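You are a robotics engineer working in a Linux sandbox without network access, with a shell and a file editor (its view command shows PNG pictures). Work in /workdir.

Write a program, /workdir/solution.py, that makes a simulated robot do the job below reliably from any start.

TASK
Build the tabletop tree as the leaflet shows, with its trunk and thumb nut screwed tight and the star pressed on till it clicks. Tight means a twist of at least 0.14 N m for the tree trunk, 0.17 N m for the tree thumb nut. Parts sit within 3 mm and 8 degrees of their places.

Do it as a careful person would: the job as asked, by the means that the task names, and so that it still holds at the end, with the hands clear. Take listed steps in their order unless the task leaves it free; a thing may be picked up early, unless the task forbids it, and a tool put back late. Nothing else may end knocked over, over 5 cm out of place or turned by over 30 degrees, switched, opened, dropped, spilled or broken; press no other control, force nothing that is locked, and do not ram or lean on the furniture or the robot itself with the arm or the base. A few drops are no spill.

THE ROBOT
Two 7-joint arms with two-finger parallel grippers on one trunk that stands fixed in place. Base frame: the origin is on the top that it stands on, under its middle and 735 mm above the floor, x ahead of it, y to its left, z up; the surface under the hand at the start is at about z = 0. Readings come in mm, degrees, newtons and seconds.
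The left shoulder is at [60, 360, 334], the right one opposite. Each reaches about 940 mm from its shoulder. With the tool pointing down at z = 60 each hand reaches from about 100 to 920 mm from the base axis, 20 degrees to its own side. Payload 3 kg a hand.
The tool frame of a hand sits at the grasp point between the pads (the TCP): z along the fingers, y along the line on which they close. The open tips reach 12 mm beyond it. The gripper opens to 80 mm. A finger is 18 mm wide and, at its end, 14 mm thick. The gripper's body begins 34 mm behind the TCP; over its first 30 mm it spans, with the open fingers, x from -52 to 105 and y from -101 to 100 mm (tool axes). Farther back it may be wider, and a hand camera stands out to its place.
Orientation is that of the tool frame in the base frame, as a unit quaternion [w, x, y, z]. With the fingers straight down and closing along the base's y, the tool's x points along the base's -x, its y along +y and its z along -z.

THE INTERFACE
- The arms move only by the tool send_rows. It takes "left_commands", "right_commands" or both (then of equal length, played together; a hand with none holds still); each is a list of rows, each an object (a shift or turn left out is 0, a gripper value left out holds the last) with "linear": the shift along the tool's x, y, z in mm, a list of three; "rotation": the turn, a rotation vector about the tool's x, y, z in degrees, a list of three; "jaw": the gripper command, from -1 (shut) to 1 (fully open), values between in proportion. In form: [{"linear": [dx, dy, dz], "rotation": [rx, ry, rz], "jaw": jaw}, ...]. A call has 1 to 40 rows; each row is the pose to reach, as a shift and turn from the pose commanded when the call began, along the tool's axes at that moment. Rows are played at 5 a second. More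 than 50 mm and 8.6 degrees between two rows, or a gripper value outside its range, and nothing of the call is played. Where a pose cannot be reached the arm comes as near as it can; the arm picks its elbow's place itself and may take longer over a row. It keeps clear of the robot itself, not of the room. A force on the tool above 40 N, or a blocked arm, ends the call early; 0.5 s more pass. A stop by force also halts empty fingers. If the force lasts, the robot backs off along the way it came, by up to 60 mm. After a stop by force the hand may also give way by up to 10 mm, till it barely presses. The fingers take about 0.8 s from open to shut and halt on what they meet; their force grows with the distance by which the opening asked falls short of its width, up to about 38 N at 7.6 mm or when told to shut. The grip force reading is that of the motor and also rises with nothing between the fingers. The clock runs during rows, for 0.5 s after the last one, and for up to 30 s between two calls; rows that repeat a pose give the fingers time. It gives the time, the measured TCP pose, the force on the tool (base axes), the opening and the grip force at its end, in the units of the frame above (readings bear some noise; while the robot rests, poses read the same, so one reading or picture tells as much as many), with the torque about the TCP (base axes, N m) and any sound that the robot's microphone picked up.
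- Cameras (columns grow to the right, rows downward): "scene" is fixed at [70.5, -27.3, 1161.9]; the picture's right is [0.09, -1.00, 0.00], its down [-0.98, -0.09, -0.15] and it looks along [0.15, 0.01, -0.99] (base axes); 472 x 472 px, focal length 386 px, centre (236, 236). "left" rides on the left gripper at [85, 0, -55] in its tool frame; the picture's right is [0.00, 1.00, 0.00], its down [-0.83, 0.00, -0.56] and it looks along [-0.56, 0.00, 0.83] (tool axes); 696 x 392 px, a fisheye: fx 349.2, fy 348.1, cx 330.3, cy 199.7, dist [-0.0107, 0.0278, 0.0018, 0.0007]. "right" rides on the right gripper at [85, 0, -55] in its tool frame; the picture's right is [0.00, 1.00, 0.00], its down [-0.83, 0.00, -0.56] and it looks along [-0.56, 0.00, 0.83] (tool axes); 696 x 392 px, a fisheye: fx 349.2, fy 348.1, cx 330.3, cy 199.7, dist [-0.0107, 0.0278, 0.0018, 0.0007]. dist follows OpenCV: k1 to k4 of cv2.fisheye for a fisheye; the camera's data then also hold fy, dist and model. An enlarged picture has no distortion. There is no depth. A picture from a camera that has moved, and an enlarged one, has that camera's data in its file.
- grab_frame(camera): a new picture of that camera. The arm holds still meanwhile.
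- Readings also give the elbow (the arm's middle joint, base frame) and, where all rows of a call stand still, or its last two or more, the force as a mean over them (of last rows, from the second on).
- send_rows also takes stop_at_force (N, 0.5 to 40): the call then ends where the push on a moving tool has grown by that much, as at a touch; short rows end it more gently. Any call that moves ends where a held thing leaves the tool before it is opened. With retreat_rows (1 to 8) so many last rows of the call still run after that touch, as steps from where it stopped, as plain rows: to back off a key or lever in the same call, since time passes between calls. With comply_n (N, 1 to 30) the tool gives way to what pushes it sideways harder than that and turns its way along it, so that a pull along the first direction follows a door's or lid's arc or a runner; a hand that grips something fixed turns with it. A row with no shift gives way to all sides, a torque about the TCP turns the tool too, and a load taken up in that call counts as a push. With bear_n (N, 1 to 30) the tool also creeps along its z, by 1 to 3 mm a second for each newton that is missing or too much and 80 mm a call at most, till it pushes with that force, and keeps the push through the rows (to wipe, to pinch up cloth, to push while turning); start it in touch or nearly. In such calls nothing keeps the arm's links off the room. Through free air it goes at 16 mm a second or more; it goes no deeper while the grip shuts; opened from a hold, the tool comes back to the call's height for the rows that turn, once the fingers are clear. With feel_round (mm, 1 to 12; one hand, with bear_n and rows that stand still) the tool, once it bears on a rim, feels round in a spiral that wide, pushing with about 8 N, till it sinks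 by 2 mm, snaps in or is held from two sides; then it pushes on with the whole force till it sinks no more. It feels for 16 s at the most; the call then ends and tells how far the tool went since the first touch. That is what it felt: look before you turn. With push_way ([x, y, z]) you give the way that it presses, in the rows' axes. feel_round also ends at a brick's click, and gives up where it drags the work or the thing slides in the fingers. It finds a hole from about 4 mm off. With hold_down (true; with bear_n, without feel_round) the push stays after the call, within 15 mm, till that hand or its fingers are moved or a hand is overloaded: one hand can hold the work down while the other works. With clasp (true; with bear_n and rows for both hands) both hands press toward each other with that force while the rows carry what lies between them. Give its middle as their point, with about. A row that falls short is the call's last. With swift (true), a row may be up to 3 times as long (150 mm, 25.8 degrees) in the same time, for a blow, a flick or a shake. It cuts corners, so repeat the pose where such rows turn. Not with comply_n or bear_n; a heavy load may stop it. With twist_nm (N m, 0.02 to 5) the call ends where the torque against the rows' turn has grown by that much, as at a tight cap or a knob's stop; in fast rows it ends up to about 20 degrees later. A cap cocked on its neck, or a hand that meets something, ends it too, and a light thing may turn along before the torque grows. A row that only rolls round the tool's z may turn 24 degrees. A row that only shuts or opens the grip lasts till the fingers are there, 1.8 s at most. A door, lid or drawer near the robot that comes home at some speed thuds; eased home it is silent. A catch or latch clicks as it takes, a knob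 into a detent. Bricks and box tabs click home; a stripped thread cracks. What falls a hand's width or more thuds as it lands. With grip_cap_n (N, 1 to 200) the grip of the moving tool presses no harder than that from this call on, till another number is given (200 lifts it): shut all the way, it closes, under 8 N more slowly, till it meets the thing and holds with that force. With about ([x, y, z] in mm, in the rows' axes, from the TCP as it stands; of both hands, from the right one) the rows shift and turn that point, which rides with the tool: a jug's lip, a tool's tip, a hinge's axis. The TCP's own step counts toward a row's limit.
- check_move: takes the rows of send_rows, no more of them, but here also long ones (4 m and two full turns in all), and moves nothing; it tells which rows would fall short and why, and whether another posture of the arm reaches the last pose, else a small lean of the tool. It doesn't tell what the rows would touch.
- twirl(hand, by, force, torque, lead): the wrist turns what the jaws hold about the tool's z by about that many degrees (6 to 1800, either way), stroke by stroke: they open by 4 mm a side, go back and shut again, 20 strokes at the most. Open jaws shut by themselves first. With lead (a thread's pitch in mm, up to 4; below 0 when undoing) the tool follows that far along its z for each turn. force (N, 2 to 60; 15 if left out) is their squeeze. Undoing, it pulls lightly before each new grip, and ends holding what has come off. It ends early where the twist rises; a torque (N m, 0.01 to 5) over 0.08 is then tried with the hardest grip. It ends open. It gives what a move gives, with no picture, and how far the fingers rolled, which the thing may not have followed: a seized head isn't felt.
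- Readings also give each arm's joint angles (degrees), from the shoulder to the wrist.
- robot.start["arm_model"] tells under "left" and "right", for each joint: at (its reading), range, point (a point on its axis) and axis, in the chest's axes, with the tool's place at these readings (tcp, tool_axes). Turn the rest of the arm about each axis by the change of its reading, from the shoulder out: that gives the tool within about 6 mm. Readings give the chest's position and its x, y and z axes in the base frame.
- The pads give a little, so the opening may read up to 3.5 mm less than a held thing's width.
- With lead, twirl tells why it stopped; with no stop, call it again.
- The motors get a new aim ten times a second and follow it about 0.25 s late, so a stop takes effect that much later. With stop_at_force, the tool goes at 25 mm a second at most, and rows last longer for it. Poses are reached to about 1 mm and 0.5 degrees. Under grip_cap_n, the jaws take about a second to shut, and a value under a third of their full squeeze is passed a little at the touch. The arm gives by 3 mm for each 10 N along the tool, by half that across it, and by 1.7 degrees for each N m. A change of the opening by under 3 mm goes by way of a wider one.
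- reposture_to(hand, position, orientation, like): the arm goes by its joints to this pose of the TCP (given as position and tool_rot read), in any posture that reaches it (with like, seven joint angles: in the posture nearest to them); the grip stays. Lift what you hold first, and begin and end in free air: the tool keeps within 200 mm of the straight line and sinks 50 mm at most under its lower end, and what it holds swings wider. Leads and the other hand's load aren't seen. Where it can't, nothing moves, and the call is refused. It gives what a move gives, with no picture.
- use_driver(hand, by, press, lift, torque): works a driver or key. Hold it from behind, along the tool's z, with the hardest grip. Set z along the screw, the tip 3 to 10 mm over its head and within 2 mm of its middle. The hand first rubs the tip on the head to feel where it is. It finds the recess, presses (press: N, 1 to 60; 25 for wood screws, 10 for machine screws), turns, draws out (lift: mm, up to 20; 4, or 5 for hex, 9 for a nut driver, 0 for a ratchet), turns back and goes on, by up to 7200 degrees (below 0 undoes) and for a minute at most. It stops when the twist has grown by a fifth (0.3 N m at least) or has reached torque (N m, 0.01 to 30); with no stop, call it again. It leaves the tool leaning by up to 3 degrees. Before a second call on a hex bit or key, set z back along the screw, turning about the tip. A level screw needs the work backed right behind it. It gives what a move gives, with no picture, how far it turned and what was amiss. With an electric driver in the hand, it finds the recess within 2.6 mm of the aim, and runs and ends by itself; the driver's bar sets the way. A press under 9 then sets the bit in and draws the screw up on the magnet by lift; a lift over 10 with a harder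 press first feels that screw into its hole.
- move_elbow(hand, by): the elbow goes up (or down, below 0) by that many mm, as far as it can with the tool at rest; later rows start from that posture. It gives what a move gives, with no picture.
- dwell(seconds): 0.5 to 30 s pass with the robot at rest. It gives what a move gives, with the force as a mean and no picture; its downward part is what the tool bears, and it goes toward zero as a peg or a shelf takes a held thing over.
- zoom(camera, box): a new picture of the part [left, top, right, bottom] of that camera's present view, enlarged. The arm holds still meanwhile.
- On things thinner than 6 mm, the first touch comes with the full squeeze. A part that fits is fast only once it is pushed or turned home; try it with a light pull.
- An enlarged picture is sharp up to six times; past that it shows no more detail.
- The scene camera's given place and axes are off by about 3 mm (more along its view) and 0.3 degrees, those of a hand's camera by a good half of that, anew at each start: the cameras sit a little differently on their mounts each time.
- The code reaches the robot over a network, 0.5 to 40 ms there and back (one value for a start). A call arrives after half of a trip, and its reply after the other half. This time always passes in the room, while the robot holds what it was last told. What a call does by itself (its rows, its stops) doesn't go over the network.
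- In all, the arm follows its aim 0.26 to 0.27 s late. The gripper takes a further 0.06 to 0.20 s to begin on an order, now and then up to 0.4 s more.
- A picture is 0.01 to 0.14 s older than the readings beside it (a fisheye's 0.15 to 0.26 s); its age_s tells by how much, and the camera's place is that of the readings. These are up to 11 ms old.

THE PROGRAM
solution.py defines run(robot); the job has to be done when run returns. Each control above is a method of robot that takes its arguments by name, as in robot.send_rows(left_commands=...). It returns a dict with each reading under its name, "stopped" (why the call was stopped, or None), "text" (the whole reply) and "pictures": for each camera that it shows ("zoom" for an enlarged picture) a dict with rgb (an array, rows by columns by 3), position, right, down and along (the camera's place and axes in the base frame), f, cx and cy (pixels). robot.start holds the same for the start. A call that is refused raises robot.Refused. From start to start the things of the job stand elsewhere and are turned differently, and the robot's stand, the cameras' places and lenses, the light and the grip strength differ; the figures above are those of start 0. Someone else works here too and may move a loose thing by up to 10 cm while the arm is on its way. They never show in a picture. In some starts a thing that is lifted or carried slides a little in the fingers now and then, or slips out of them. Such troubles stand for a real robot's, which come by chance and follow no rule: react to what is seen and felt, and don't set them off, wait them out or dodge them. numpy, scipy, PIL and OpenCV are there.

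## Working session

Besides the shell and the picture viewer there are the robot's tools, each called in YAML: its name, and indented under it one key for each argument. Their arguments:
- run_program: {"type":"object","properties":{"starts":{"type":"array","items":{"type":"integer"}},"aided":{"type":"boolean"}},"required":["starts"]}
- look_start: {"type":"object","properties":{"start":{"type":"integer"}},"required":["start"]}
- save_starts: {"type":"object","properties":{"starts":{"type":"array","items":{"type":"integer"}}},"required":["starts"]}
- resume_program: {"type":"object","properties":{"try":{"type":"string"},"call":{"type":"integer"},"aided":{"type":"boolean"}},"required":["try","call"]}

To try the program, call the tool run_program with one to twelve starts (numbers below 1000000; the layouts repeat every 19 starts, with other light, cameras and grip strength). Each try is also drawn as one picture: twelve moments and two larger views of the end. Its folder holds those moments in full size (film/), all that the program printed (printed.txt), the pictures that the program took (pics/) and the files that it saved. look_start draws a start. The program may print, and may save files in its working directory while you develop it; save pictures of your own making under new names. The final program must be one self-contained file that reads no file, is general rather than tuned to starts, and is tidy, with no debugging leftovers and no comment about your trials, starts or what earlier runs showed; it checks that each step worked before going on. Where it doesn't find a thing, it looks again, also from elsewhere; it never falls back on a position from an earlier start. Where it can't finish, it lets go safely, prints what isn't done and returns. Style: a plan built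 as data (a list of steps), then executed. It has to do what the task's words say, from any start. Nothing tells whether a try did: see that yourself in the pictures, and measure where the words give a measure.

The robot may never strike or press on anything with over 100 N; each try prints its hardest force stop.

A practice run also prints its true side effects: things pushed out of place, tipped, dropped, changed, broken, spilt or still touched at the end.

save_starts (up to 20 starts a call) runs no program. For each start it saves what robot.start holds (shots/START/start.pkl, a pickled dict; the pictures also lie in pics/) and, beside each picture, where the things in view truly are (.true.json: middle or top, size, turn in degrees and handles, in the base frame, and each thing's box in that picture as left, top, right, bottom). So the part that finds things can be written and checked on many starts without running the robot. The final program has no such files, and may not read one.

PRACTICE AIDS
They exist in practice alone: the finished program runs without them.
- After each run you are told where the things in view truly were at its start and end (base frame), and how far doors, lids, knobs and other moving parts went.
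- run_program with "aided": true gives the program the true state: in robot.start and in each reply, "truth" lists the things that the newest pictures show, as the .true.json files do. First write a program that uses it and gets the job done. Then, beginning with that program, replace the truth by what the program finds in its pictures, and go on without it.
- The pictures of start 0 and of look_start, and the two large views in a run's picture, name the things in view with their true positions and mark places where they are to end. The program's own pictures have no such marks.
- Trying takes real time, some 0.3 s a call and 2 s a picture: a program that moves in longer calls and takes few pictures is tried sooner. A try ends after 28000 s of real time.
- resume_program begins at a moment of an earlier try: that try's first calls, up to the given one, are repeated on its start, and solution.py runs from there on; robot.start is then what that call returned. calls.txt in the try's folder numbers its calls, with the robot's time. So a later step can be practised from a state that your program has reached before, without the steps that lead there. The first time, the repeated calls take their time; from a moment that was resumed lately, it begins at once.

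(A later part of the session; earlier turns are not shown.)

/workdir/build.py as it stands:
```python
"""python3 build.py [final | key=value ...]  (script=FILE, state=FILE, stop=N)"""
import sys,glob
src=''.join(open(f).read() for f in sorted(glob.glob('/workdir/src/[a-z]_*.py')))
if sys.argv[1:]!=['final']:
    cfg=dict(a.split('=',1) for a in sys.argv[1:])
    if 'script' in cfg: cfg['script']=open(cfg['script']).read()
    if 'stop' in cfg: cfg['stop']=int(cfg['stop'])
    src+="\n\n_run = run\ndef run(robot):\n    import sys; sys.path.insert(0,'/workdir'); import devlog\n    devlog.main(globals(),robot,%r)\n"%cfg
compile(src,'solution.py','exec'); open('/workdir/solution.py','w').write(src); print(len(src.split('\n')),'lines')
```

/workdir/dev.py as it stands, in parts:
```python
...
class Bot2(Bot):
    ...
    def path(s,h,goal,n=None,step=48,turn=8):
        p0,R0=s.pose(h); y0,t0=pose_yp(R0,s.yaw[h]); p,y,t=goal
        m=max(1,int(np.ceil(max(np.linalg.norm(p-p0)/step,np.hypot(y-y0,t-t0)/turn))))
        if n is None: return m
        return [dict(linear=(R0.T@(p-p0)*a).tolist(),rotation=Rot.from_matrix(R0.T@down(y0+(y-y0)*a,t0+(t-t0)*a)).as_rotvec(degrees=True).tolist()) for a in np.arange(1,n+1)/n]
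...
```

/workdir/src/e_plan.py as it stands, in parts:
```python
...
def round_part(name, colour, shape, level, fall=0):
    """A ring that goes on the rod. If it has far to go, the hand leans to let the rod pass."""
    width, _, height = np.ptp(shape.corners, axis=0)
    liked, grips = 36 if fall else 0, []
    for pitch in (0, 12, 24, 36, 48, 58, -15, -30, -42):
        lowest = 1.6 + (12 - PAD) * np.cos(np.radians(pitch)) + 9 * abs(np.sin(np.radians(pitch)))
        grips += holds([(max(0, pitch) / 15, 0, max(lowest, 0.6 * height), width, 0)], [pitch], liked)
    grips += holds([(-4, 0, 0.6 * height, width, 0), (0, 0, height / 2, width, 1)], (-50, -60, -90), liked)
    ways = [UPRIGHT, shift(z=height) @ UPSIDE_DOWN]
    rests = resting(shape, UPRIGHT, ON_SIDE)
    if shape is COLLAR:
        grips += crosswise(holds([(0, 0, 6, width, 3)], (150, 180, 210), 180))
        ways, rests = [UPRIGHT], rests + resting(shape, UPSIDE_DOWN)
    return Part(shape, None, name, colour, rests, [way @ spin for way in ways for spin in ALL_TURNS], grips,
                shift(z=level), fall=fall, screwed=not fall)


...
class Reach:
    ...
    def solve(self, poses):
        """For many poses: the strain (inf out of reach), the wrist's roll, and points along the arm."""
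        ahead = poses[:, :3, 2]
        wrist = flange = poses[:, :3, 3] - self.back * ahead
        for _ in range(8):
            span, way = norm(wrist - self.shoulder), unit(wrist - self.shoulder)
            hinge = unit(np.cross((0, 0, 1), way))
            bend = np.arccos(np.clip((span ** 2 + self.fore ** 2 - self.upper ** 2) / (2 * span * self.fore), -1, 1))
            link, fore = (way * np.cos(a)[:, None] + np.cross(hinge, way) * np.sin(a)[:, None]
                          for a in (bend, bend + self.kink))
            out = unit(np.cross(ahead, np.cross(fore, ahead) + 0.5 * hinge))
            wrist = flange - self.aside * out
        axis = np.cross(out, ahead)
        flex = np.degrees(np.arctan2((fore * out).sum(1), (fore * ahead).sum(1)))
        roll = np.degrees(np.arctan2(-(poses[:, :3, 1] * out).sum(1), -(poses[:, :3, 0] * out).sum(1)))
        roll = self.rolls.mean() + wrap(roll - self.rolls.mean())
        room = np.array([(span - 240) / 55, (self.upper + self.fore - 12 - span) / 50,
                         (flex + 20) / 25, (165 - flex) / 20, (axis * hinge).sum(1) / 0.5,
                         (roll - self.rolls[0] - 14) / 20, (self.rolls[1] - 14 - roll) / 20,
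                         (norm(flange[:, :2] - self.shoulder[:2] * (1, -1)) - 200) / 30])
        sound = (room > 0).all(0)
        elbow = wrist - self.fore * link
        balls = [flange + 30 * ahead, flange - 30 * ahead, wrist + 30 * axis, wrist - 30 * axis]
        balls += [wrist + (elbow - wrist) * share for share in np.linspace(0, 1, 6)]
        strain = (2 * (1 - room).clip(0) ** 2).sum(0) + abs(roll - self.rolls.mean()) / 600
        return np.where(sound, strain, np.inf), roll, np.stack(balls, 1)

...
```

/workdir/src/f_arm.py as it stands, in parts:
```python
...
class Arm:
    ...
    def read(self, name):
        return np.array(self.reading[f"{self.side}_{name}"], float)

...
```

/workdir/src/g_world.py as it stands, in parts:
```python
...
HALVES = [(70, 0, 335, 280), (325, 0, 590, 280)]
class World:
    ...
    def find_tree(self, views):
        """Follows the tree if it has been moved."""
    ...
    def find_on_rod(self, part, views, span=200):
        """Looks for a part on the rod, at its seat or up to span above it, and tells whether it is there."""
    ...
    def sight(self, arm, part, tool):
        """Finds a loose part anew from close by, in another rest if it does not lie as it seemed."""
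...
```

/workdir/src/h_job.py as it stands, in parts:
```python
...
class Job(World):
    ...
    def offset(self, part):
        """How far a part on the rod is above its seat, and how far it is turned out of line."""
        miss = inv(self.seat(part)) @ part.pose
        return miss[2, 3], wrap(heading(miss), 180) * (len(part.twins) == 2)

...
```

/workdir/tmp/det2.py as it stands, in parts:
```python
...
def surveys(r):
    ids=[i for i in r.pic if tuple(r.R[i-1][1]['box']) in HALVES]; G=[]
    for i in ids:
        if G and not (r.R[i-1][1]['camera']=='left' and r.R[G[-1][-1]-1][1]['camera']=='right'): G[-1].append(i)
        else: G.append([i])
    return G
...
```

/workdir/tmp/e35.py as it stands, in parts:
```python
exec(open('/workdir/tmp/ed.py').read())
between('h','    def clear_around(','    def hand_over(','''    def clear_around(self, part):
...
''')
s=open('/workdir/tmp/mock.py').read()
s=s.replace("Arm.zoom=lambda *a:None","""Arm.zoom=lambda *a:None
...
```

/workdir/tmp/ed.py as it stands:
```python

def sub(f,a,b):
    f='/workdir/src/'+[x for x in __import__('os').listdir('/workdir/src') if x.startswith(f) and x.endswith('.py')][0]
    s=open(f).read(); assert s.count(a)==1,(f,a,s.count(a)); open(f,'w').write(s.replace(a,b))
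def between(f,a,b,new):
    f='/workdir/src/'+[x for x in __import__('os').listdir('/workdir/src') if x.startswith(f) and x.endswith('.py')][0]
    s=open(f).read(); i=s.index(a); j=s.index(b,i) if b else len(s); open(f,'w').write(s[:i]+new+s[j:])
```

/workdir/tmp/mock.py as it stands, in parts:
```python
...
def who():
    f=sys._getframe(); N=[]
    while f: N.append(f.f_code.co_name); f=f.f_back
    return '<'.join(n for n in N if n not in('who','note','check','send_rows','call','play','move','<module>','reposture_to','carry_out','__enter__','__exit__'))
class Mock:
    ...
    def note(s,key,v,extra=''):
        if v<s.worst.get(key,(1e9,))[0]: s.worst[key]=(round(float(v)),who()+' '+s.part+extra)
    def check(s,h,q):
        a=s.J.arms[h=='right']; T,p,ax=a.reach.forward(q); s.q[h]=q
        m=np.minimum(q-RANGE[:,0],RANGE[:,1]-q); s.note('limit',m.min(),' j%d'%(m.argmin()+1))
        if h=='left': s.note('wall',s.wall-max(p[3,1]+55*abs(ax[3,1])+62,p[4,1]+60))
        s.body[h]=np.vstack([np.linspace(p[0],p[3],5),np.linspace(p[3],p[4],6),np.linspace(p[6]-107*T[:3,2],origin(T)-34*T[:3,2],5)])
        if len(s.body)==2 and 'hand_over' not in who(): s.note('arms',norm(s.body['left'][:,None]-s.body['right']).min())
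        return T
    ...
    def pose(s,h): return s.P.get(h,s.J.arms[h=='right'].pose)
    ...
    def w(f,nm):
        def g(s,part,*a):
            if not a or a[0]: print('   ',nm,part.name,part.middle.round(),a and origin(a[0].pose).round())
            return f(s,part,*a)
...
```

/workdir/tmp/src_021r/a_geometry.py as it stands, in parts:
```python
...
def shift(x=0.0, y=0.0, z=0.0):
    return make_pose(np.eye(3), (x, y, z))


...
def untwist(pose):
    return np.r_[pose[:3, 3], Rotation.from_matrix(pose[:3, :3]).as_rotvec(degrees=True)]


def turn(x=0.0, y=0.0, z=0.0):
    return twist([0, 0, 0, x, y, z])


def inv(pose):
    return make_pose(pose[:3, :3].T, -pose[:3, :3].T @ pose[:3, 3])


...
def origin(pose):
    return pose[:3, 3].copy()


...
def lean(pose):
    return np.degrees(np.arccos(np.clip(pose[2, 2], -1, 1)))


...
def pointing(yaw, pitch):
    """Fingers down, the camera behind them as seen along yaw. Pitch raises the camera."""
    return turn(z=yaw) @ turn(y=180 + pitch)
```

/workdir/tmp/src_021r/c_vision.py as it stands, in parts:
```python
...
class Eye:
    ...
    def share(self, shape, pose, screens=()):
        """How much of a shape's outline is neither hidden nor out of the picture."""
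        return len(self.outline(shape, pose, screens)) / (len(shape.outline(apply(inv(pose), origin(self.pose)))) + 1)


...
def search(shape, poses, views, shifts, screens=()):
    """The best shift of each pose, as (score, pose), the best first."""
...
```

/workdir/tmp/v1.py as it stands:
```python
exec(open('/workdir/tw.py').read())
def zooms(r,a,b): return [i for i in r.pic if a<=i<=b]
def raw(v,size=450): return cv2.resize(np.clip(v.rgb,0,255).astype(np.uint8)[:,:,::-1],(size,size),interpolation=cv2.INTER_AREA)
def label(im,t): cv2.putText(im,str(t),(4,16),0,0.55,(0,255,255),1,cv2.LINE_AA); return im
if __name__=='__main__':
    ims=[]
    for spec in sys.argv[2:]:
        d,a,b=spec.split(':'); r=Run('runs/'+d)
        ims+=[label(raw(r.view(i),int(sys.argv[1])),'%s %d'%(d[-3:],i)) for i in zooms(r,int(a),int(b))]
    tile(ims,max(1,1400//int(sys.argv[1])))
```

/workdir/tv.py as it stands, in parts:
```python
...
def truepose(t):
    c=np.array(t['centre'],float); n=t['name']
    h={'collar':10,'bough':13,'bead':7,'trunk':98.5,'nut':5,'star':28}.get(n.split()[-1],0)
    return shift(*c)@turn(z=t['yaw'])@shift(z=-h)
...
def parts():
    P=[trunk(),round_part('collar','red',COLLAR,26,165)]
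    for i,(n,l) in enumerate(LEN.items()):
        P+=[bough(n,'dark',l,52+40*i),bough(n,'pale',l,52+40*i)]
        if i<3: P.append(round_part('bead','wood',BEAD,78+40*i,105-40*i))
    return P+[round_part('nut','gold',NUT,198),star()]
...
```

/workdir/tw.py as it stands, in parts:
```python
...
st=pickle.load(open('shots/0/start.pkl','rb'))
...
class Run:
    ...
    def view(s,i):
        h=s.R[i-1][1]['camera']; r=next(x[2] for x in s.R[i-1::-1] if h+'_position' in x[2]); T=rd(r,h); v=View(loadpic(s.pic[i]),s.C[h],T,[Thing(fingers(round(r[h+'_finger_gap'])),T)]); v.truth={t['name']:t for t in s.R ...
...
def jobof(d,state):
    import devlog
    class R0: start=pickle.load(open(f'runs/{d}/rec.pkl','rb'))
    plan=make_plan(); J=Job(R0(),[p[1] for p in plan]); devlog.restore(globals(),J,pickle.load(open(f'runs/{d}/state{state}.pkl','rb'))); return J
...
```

```bash
cd /workdir; cat > tmp/t21.py <<'EOF'
import sys; sys.argv=['x','15']
s=open('/workdir/tmp/mock.py').read()
s=s.replace("        if h=='left': s.note('wall'","""        s.hist=getattr(s,'hist',[])[-25:]+[(who()[:40],origin(T).round(),untwist(T@inv(pointing(0,0)))[3:].round(),q.round())]
        if m.min()<-20:
            for x in s.hist: print(h,*x)
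            sys.exit()
        if h=='left': s.note('wall'""")
exec(s)
EOF
python3 tmp/t21.py | cut -c1-170 | tail -27 & cat > tmp/t18.py <<'EOF'
import sys; sys.path.insert(0,'/workdir')
exec(open('/workdir/tmp/det2.py').read().split("for d in sys")[0])
d='021_start123'; r=Run('runs/'+d,1); J=jobof(d,1); G=surveys(r); ims=[]
for g in G[:3]:
    V=[r.view(i) for i in g]; T={t['name']:t for i in g for t in r.R[i-1][2]['truth']}
    for p in J.parts:
        if 'bough' in p.name:
            P=truepose([t for n,t in T.items() if n.endswith(p.name)][0])
            print(p.name,origin(P).round(),[round(v.share(p.shape,P,J.fixtures),1) for v in V])
    print()
EOF
python3 tmp/t18.py; wait; python3 -c "
import pickle; st=pickle.load(open('/workdir/shots/0/start.pkl','rb')); print(st['arm_model']['left']['range'],st['arm_model']['right']['range'])"
```

```text
longest dark bough [216. -20.   9.] [0.3, 0.0, 1.0, 0.0, 0.0, 0.2, 0.0, 1.0]
longest pale bough [ 391. -357.    9.] [0.0, 0.0, 0.2, 0.0, 1.0, 0.0, 1.0, 0.0]
long dark bough [350.  84.   9.] [1.0, 0.0, 1.0, 0.0, 0.0, 1.0, 0.0, 1.0]
long pale bough [ 181. -260.    6.] [0.2, 0.0, 0.7, 0.0, 0.0, 0.0, 0.7, 0.3]
short dark bough [567. 224.   9.] [0.7, 0.7, 0.0, 0.0, 0.0, 1.0, 0.0, 0.0]
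short pale bough [ 564. -438.    9.] [0.0, 0.0, 0.0, 0.0, 1.0, 0.0, 0.0, 0.0]
shortest dark bough [463. 237.   9.] [0.6, 0.9, 0.6, 0.9, 0.0, 1.0, 0.0, 1.0]
shortest pale bough [ 311. -232.    9.] [1.0, 0.0, 1.0, 0.0, 0.7, 0.7, 0.7, 0.7]

longest dark bough [216. -20.   9.] [0.8, 0.0, 0.3, 0.0, 0.0, 0.0, 0.0, 0.7, 0.0, 0.7, 0.0, 0.6]
longest pale bough [ 391. -357.    9.] [1.0, 0.0, 0.0, 0.0, 0.0, 0.0, 0.8, 0.0, 1.0, 0.0, 0.0, 1.0]
long dark bough [350.  84.   9.] [0.6, 0.7, 0.7, 0.0, 1.0, 0.0, 0.0, 1.0, 0.0, 0.0, 0.0, 0.1]
long pale bough [ 181. -260.    6.] [0.9, 0.0, 0.0, 0.0, 0.0, 0.0, 0.0, 0.0, 0.0, 0.9, 0.0, 0.9]
short dark bough [567. 224.   9.] [0.0, 1.0, 0.0, 0.8, 0.7, 0.8, 0.0, 0.6, 0.0, 0.0, 0.0, 0.0]
short pale bough [ 564. -438.    9.] [0.0, 0.0, 0.0, 0.0, 0.0, 0.0, 1.0, 0.0, 1.0, 0.0, 0.0, 0.2]
shortest dark bough [463. 237.   9.] [0.0, 1.0, 0.0, 1.0, 1.0, 0.0, 0.0, 1.0, 0.0, 0.0, 0.0, 0.0]
shortest pale bough [ 311. -232.    9.] [1.0, 0.0, 0.0, 0.0, 0.0, 0.0, 1.0, 0.0, 0.0, 1.0, 0.0, 1.0]

longest dark bough [216. -20.   9.] [0.0, 0.9, 1.0, 0.0, 0.6, 0.0, 1.0, 0.0, 0.0, 1.0, 0.0, 0.8]
longest pale bough [ 391. -357.    9.] [0.0, 0.0, 0.0, 0.2, 0.1, 0.0, 0.8, 0.2, 0.0, 0.0, 0.9, 0.2]
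long dark bough [350.  84.   9.] [0.3, 1.0, 1.0, 0.0, 1.0, 0.0, 0.2, 0.7, 0.0, 1.0, 0.0, 1.0]
long pale bough [ 181. -260.    6.] [0.0, 0.0, 0.3, 0.0, 0.0, 0.0, 0.9, 0.0, 0.0, 0.9, 0.9, 0.0]
short dark bough [567. 224.   9.] [1.0, 0.0, 0.0, 0.0, 1.0, 0.0, 0.0, 0.3, 1.0, 0.0, 0.0, 0.8]
short pale bough [ 564. -438.    9.] [0.0, 0.0, 0.0, 0.0, 0.0, 0.0, 0.0, 0.0, 0.0, 0.0, 0.0, 0.0]
shortest dark bough [463. 237.   9.] [1.0, 0.2, 0.0, 0.0, 1.0, 0.0, 0.0, 0.0, 1.0, 0.0, 0.0, 1.0]
shortest pale bough [ 311. -232.    9.] [0.0, 0.0, 1.0, 0.0, 0.1, 0.0, 1.0, 0.0, 0.0, 0.3, 0.9, 0.3]

    relocate bead [526. -85.  16.] [615. 350.   9.]
right swing<travel<stereo<<lambda><bring<threa [422.  52. 298.] [  49.   15. -142.] [  20.   -7.   24.  144.  -46.    7. -122.]
right swing<travel<stereo<<lambda><bring<threa [427.  52. 304.] [  49.   16. -141.] [  20.   -7.   24.  143.  -41.    7. -127.]
right swing<travel<stereo<<lambda><bring<threa [433.  52. 309.] [  49.   16. -141.] [  20.   -7.   24.  143.  -36.    6. -132.]
right swing<travel<stereo<<lambda><bring<threa [439.  51. 315.] [  48.   17. -141.] [  20.   -7.   24.  143.  -32.    6. -136.]
right swing<travel<stereo<<lambda><bring<threa [445.  50. 320.] [  48.   18. -141.] [  20.   -7.   23.  143.  -27.    6. -141.]
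right swing<travel<stereo<<lambda><bring<threa [451.  48. 325.] [  49.   18. -140.] [  20.   -7.   23.  143.  -22.    5. -146.]
right swing<travel<stereo<<lambda><bring<threa [451.  48. 325.] [  49.   18. -140.] [  20.   -7.   23.  143.  -22.    5. -146.]
right swing<travel<stereo<<lambda><bring<threa [457.  45. 330.] [  49.   19. -140.] [  20.   -7.   23.  143.  -18.    5. -151.]
right swing<travel<stereo<<lambda><bring<threa [463.  42. 334.] [  49.   20. -140.] [  21.   -8.   23.  143.  -13.    5. -155.]
right swing<travel<stereo<<lambda><bring<threa [469.  39. 339.] [  49.   20. -139.] [  21.   -8.   23.  143.   -9.    4. -160.]
right swing<travel<stereo<<lambda><bring<threa [475.  35. 343.] [  50.   21. -139.] [  21.   -8.   23.  142.   -4.    4. -165.]
right swing<travel<stereo<<lambda><bring<threa [481.  31. 347.] [  50.   21. -139.] [  21.   -8.   22.  142.    1.    4. -170.]
right swing<travel<stereo<<lambda><bring<threa [486.  26. 350.] [  51.   22. -139.] [  21.   -8.   22.  142.    5.    3. -174.]
right swing<travel<stereo<<lambda><bring<threa [492.  21. 353.] [  51.   22. -138.] [  21.   -8.   22.  142.   10.    3. -179.]
right swing<travel<stereo<<lambda><bring<threa [497.  16. 356.] [  52.   23. -138.] [  21.   -8.   22.  142.   15.    3. -184.]
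right swing<travel<stereo<<lambda><bring<threa [502.  10. 358.] [  53.   23. -138.] [  21.   -8.   22.  142.   19.    2. -189.]
right swing<travel<stereo<<lambda><bring<threa [507.   4. 360.] [  53.   23. -137.] [  21.   -8.   22.  142.   24.    2. -193.]
right swing<travel<stereo<<lambda><bring<threa [511.  -3. 362.] [  54.   24. -137.] [  21.   -8.   21.  142.   29.    2. -198.]
right swing<travel<stereo<<lambda><bring<threa [511.  -3. 362.] [  54.   24. -137.] [  21.   -8.   21.  142.   29.    2. -198.]
right swing<travel<stereo<<lambda><bring<threa [515. -10. 363.] [  55.   24. -137.] [  21.   -9.   21.  141.   33.    1. -203.]
right swing<travel<stereo<<lambda><bring<threa [519. -17. 364.] [  56.   24. -137.] [  21.   -9.   21.  141.   38.    1. -208.]
right swing<travel<stereo<<lambda><bring<threa [522. -24. 364.] [  57.   24. -137.] [  21.   -9.   21.  141.   43.    1. -212.]
right swing<travel<stereo<<lambda><bring<threa [525. -31. 364.] [  57.   24. -136.] [  21.   -9.   21.  141.   47.    0. -217.]
right swing<travel<stereo<<lambda><bring<threa [527. -38. 364.] [  58.   24. -136.] [  21.   -9.   21.  141.   52.   -0. -222.]
right swing<travel<stereo<<lambda><bring<threa [529. -45. 363.] [  59.   23. -136.] [  21.   -9.   20.  141.   57.   -0. -227.]
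right swing<travel<stereo<<lambda><bring<threa [530. -53. 361.] [  60.   23. -136.] [  21.   -9.   20.  141.   61.   -1. -232.]
[[-164.0, 164.0], [-99.0, 99.0], [-164.0, 164.0], [6.0, 174.0], [-164.0, 164.0], [-33.0, 179.0], [-209.0, 119.0]] [[-164.0, 164.0], [-99.0, 99.0], [-164.0, 164.0], [6.0, 174.0], [-164.0, 164.0], [-33.0, 179.0], [-209.0, 119.0]]
```

```bash
cd /workdir; cat > tmp/e36.py <<'EOF'
exec(open('/workdir/tmp/ed.py').read())
sub('e','max(lowest, 0.6 * height), width, 0)], [pitch], liked)','max(lowest, 0.6 * height), width, 1.5 * (abs(pitch) > 40))], [pitch], liked)')
sub('e','(flex + 20) / 25,','(flex + 12) / 30,')
s=open('/workdir/tmp/mock.py').read()
s=s.replace("        if h=='left': s.note('wall'","        s.note('q6',abs(q[5]))\n        if h=='left': s.note('wall'").replace("LIM={","LIM={'q6':4,")
s=s.replace("if not a or a[0]: print(","if (not a or a[0]) and nm!='relocate': print(")
open('/workdir/tmp/mock.py','w').write(s)
EOF
python3 tmp/e36.py; (python3 tmp/mock.py 15 13 0 2 3 4 5 6 7 > tmp/m0.txt 2>&1 &  python3 tmp/mock.py 8 9 10 11 12 16 17 18 1 > tmp/m1.txt 2>&1; wait) ; cat tmp/m0.txt tmp/m1.txt | grep -v "^   {"
```

```text
layout 15
  sim 1238 calls 525 swings 129 cpu 61
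     limit (-3, 'jaws<grip<take<fetch<bring<thread long pale bough j7')
layout 13
  sim 1122 calls 468 swings 116 cpu 55
     -miss (-9, 'glide<travel<stereo<<lambda><bring<thread shortest dark bough')
layout 0
  sim 1154 calls 481 swings 119 cpu 59
     limit (6, 'feel<lower<slide<thread long dark bough j4')
     q6 (1, 'jaws<grip<take<fetch<bring<thread long dark bough')
     arms (159, 'glide<travel<stereo<<lambda><take<relocate<g<fetch<bring<thread shortest pale bough')
layout 2
  sim 1103 calls 461 swings 111 cpu 55
     q6 (1, 'feel<take<fetch<bring<thread shortest pale bough')
layout 3
  sim 1229 calls 528 swings 121 cpu 74
layout 4
  sim 1182 calls 496 swings 115 cpu 64
     q6 (1, 'feel<take<fetch<bring<thread shortest dark bough')
layout 5
  sim 1166 calls 489 swings 118 cpu 64
     limit (4, 'jaws<grip<take<fetch<bring<thread shortest dark bough j7')
layout 6
  sim 1124 calls 469 swings 108 cpu 59
     q6 (0, 'feel<take<fetch<bring<thread long dark bough')
layout 7
  sim 1124 calls 471 swings 113 cpu 50
     q6 (2, 'jaws<grip<take<fetch<bring<thread shortest pale bough')
layout 8
  sim 1180 calls 494 swings 127 cpu 58
     limit (-10, 'jaws<grip<take<fetch<bring<thread shortest pale bough j7')
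layout 9
  sim 1156 calls 484 swings 116 cpu 56
layout 10
  sim 1120 calls 469 swings 112 cpu 56
     q6 (0, 'feel<take<fetch<bring<thread long dark bough')
layout 11
  sim 1202 calls 507 swings 127 cpu 57
     limit (-8, 'feel<take<fetch<bring<thread long pale bough j7')
     q6 (0, 'feel<take<fetch<bring<thread shortest pale bough')
layout 12
  sim 1161 calls 489 swings 119 cpu 71
     limit (-2, 'feel<take<fetch<bring<thread long dark bough j7')
layout 16
  sim 1214 calls 510 swings 127 cpu 59
layout 17
    hand_over shortest dark bough [139.  63.   7.] ()
  sim 1155 calls 483 swings 117 cpu 66
     limit (6, 'glide<travel<stereo<<lambda><bring<press_star star j4')
layout 18
  sim 1148 calls 473 swings 122 cpu 52
     limit (5, 'feel<take<fetch<bring<thread shortest dark bough j7')
     q6 (0, 'glide<travel<take<fetch<bring<thread long pale bough')
layout 1
    clear_around bead [  78. -228.    7.] ()
  sim 1283 calls 548 swings 125 cpu 67
     q6 (2, 'feel<take<relocate<g<make_room trunk')
```

```bash
cd /workdir; grep -h -E "fell short|out of reach|REFUSED" runs/02[01]_*/log.txt | cut -c1-220 | head; python3 - <<'EOF'
import re,glob
for f in sorted(glob.glob('/workdir/runs/021_*/log.txt')):
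    L=[(l,eval(m.group(1))) for l in open(f) for m in [re.search(r' q(\[[^\]]*\])',l)] if m]
    s=[(l.split()[2],q) for l,q in L if abs(q[2])<7 or q[3]>112 or q[3]<-202]
    print(f[-20:],len(s),s[:8])
EOF
```

```text
4251  1298   #719 twirl REFUSED the controller broke the call off; the robot may have moved
 547   144   #69 send_ r n19  p[370.3, -161.1, 217.9] F[0.1, 0.1, -0.3] Tz-0.03 gap12.3 q[153, 68, 81, 119] right hand out of reach, approached as far as the arm can: row 5 (row 5: the arm would meet the robot's body; sh
 550   144   #70 send_ r n3  p[369.9, -161.3, 240.7] F[0.5, 0.5, -0.2] Tz-0.03 gap12.3 q[152, 65, 85, 119] right hand out of reach, approached as far as the arm can: row 2 (row 2: the arm would meet the robot's body; sho
 563   152 PRINT trunk: the right hand fell short
 565   153   #76 send_ r n2  p[370.1, -161.4, 242.5] F[-0.4, -0.3, 0.0] Tz-0.01 gap12.3 q[152, 65, 85, 119] right hand out of reach, approached as far as the arm can: row 1 (row 1: the arm would meet the robot's body; sh
 565   153 look_for TROUBLE the right hand fell short
 565   153 PRINT trunk: the right hand fell short
 567   155   #77 send_ r n2  p[370.1, -161.4, 242.5] F[0.4, -0.8, -0.8] Tz0.02 gap12.3 q[152, 65, 85, 119] right hand out of reach, approached as far as the arm can: row 1 (row 1: the arm would meet the robot's body; sho
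 567   155 look_for TROUBLE the right hand fell short
 567   155 PRINT trunk: the right hand fell short
021_start103/log.txt 9 [('#194', [152, 98, 4, -108]), ('#195', [153, 99, 3, -108]), ('#201', [148, 109, 6, -122]), ('#206', [154, 87, 5, -100]), ('#451', [138, 76, 5, -131]), ('#452', [134, 86, 1, -143]), ('#453', [131, 92, 0, -151]), ('#454', [131, 92, 0, -151])]
021_start123/log.txt 0 []
021_start143/log.txt 0 []
021_start163/log.txt 13 [('#248', [162, -29, -6, 82]), ('#251', [151, -25, 3, 84]), ('#343', [145, -48, 23, 116]), ('#344', [144, -50, 19, 119]), ('#345', [143, -50, 16, 120]), ('#346', [143, -50, 16, 120]), ('#347', [145, -42, 17, 113]), ('#603', [152, 6, 6, -8])]
/021_start20/log.txt 4 [('#63', [141, 0, 4, -16]), ('#64', [140, 0, 2, -16]), ('#65', [140, 0, 2, -16]), ('#66', [141, 0, 4, -16])]
/021_start41/log.txt 0 []
/021_start61/log.txt 0 []
/021_start82/log.txt 7 [('#334', [137, 45, 5, -61]), ('#337', [132, 50, 5, -70]), ('#338', [130, 52, 2, -74]), ('#339', [129, 53, -1, -76]), ('#340', [129, 54, -2, -78]), ('#341', [131, 52, 1, -75]), ('#393', [136, 40, -1, -87])]
```

```bash
cd /workdir; cat > tmp/t22.py <<'EOF'
import sys; sys.path.insert(0,'/workdir')
exec(open('/workdir/tmp/det2.py').read().split("for d in sys")[0])
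for d in sys.argv[1:]:
    r=Run('runs/'+d,1); L=open(r.d+'/log.txt').read().split('\n'); step=0; z=[]; n=0; out=[]
    for l in L:
        m=re.search(r'STEP (\d+)',l)
        if m: step=int(m.group(1))
        m=re.search(r'#(\d+) zoom',l)
        if m: z.append(int(m.group(1)))
        if step==0: continue
        m=re.search(r'find_on_rod \[cpu [\d.]+\] (\w+) ',l)
        if m and tuple(r.R[z[-1]-1][1]['box']) not in HALVES:
            J=jobof(d,step); p=J.parts[step]; p.pose=None; V=[r.view(i) for i in z[-2:]]
            if os.path.exists(f'{r.d}/state{step+1}.pkl'):
                K=jobof(d,step+1); J.base.pose=K.base.pose
                for a,b in zip(J.parts[:step],K.parts): a.pose=b.pose
            ok=J.find_on_rod(p,V,36); out.append('%d:%s/%s%s'%(step,m.group(1)[0],str(ok)[0],np.round(J.offset(p),1).tolist() if ok else ''))
        if 'sight TROUBLE' in l and n<3:
            n+=1; J=jobof(d,step); p=J.parts[step]; V=[r.view(i) for i in z[-2:]]; J.stereo=lambda *a:V
            T=[t for t in r.R[z[-1]-1][2]['truth'] if t['name'].endswith(p.name)]
            if T and 'bough' in p.name:
                t=T[0]; p.pose=shift(t['centre'][0]+3,t['centre'][1]-4,9)@turn(z=t['yaw']); t0=time.time()
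                try: J.sight(None,p,None); print('sight',step,p.middle,lean(p.pose),t['centre'],t['tilt'],time.time()-t0)
                except Trouble as e: print('sight',step,e,t['centre'],t['tilt'])
    print(d,' '.join(out))
    for g in surveys(r)[1:]:
        steps=[(int(a),int(b)) for a,b in re.findall(r'STEP (\d+) .*call (\d+)','\n'.join(L))]; k=max(s for s,c in steps if c<g[0])
        if k>0:
            J=jobof(d,k); a=J.base.pose.copy(); J.find_tree([r.view(i) for i in g]); print('  tree',k,untwist(inv(a)@J.base.pose).round(1)); break
EOF
python3 tmp/t22.py 021_start143 021_start123 021_start82 021_start61 > tmp/f1.txt 2>&1 & python3 tmp/t22.py 021_start103 021_start41 021_start163; wait; cat tmp/f1.txt
```

```text
sight 9 [311.6 -87.8  16.3] 90.0000872348151 [312.0, -87.0, 16.0] 90 1.7952799797058105
sight 9 [311.8 -87.7  16. ] 90.00148175390476 [312.0, -87.0, 16.0] 90 1.5790891647338867
sight 9 [311.8 -87.6  16. ] 89.99727782895488 [312.0, -87.0, 16.0] 90 1.5464074611663818
021_start103 1:T/T[0.1, 0.0] 2:T/T[1.3, 0.4] 3:T/T[1.1, 0.3] 4:T/T[0.3, 0.0] 5:T/T[-0.0, -0.3] 6:T/T[0.8, -0.0] 7:T/T[-0.6, 0.0] 8:T/T[1.0, -0.1] 9:F/F 9:F/F
  tree 9 [ 1.5 -1.5  0.  -0.  -0.  -0. ]
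021_start41 1:T/T[-0.6, 0.0] 2:T/T[0.6, 0.0] 3:F/F 3:F/F 3:T/T[1.1, -0.0] 4:T/T[-0.1, 0.0] 5:T/T[1.3, 0.0] 6:T/T[0.9, 0.1] 7:T/T[0.1, 0.0] 8:T/T[-0.6, -0.0] 9:T/T[0.9, -0.4] 10:T/T[-0.2, 0.0] 11:T/T[0.3, 0.3] 12:F/F 12:F/F 12:F/F 12:F/F 12:F/F 12:F/F
  tree 3 [ 0.  0. -0.  0. -0. -8.]
021_start163 1:T/T[-0.0, -0.0] 2:T/T[0.6, 0.1] 3:T/T[0.8, -0.1] 4:T/T[0.2, 0.0] 5:T/T[0.3, -0.2] 6:T/T[1.0, -0.1] 7:T/T[-0.3, 0.0] 8:T/T[-0.7, -0.3] 9:T/T[0.3, 0.2] 10:T/T[-0.4, 0.0] 11:T/T[-0.8, -0.3] 12:T/T[-1.0, 0.0] 13:T/T[-0.4, -0.0] 14:T/T[-0.2, -0.0]
sight 3 [ 493.5 -231.5   16.1] 90.00455332216197 [493.0, -232.0, 16.0] 90 1.8378241062164307
sight 3 [ 493.2 -231.2   15.8] 90.00508621097686 [493.0, -232.0, 16.0] 90 1.8704509735107422
021_start143 1:T/T[-0.6, 0.0] 2:T/T[1.1, -0.3] 3:F/F 3:F/F
  tree 3 [-0.  0.  0.  0. -0. -0.]
021_start123 1:T/T[-0.5, 0.0] 2:T/T[0.5, 0.2] 3:T/T[1.0, 0.1] 4:T/T[0.3, -0.0] 5:T/T[1.1, 0.4] 6:T/T[1.0, 0.3] 7:T/T[0.5, 0.0] 8:T/T[-0.6, -0.1] 9:T/T[-1.1, -0.1] 10:T/T[-0.5, 0.0] 11:T/T[-0.1, -0.3] 12:T/T[-0.8, -0.5] 13:T/T[0.1, 0.0] 14:T/T[0.1, -0.3]
  tree 6 [ 0. -0.  0.  0. -0. -0.]
021_start82 1:T/T[0.1, -0.0] 2:T/T[-1.1, -0.0] 3:T/T[0.8, 0.0] 4:T/T[-0.1, 0.0] 5:T/T[-0.7, 0.0] 6:T/T[0.6, 0.3] 7:T/T[-0.2, 0.0] 8:T/T[-0.0, -0.2] 9:T/T[-0.8, 0.2] 10:T/T[-0.2, 0.0] 11:T/T[-1.0, 0.2] 12:T/T[-0.4, -0.2] 13:T/T[-0.5, -0.0] 14:T/T[0.2, 0.0]
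sight 9 the short pale bough is not where it was [371.0, -61.0, 182.0] 0
021_start61 1:T/T[-0.8, 0.0] 2:T/T[1.6, -0.1] 3:T/T[1.1, 0.5] 4:T/T[-0.2, -0.0] 5:T/T[-0.4, -0.0] 6:T/T[0.6, 0.2] 7:T/T[-0.7, 0.0] 8:T/T[-0.7, 0.1] 9:F/F 9:F/F
  tree 9 [ 0.   1.5  0.   0.  -0.   0. ]
```

```bash
cd /workdir; rm -f tmp/abort*; rm -rf tmp/live/*; cp -r src tmp/src_022; python3 build.py; df -h /workdir | tail -1
```

```text
2027 lines
/dev/vda        252G  2.5G   79G   4% /
```

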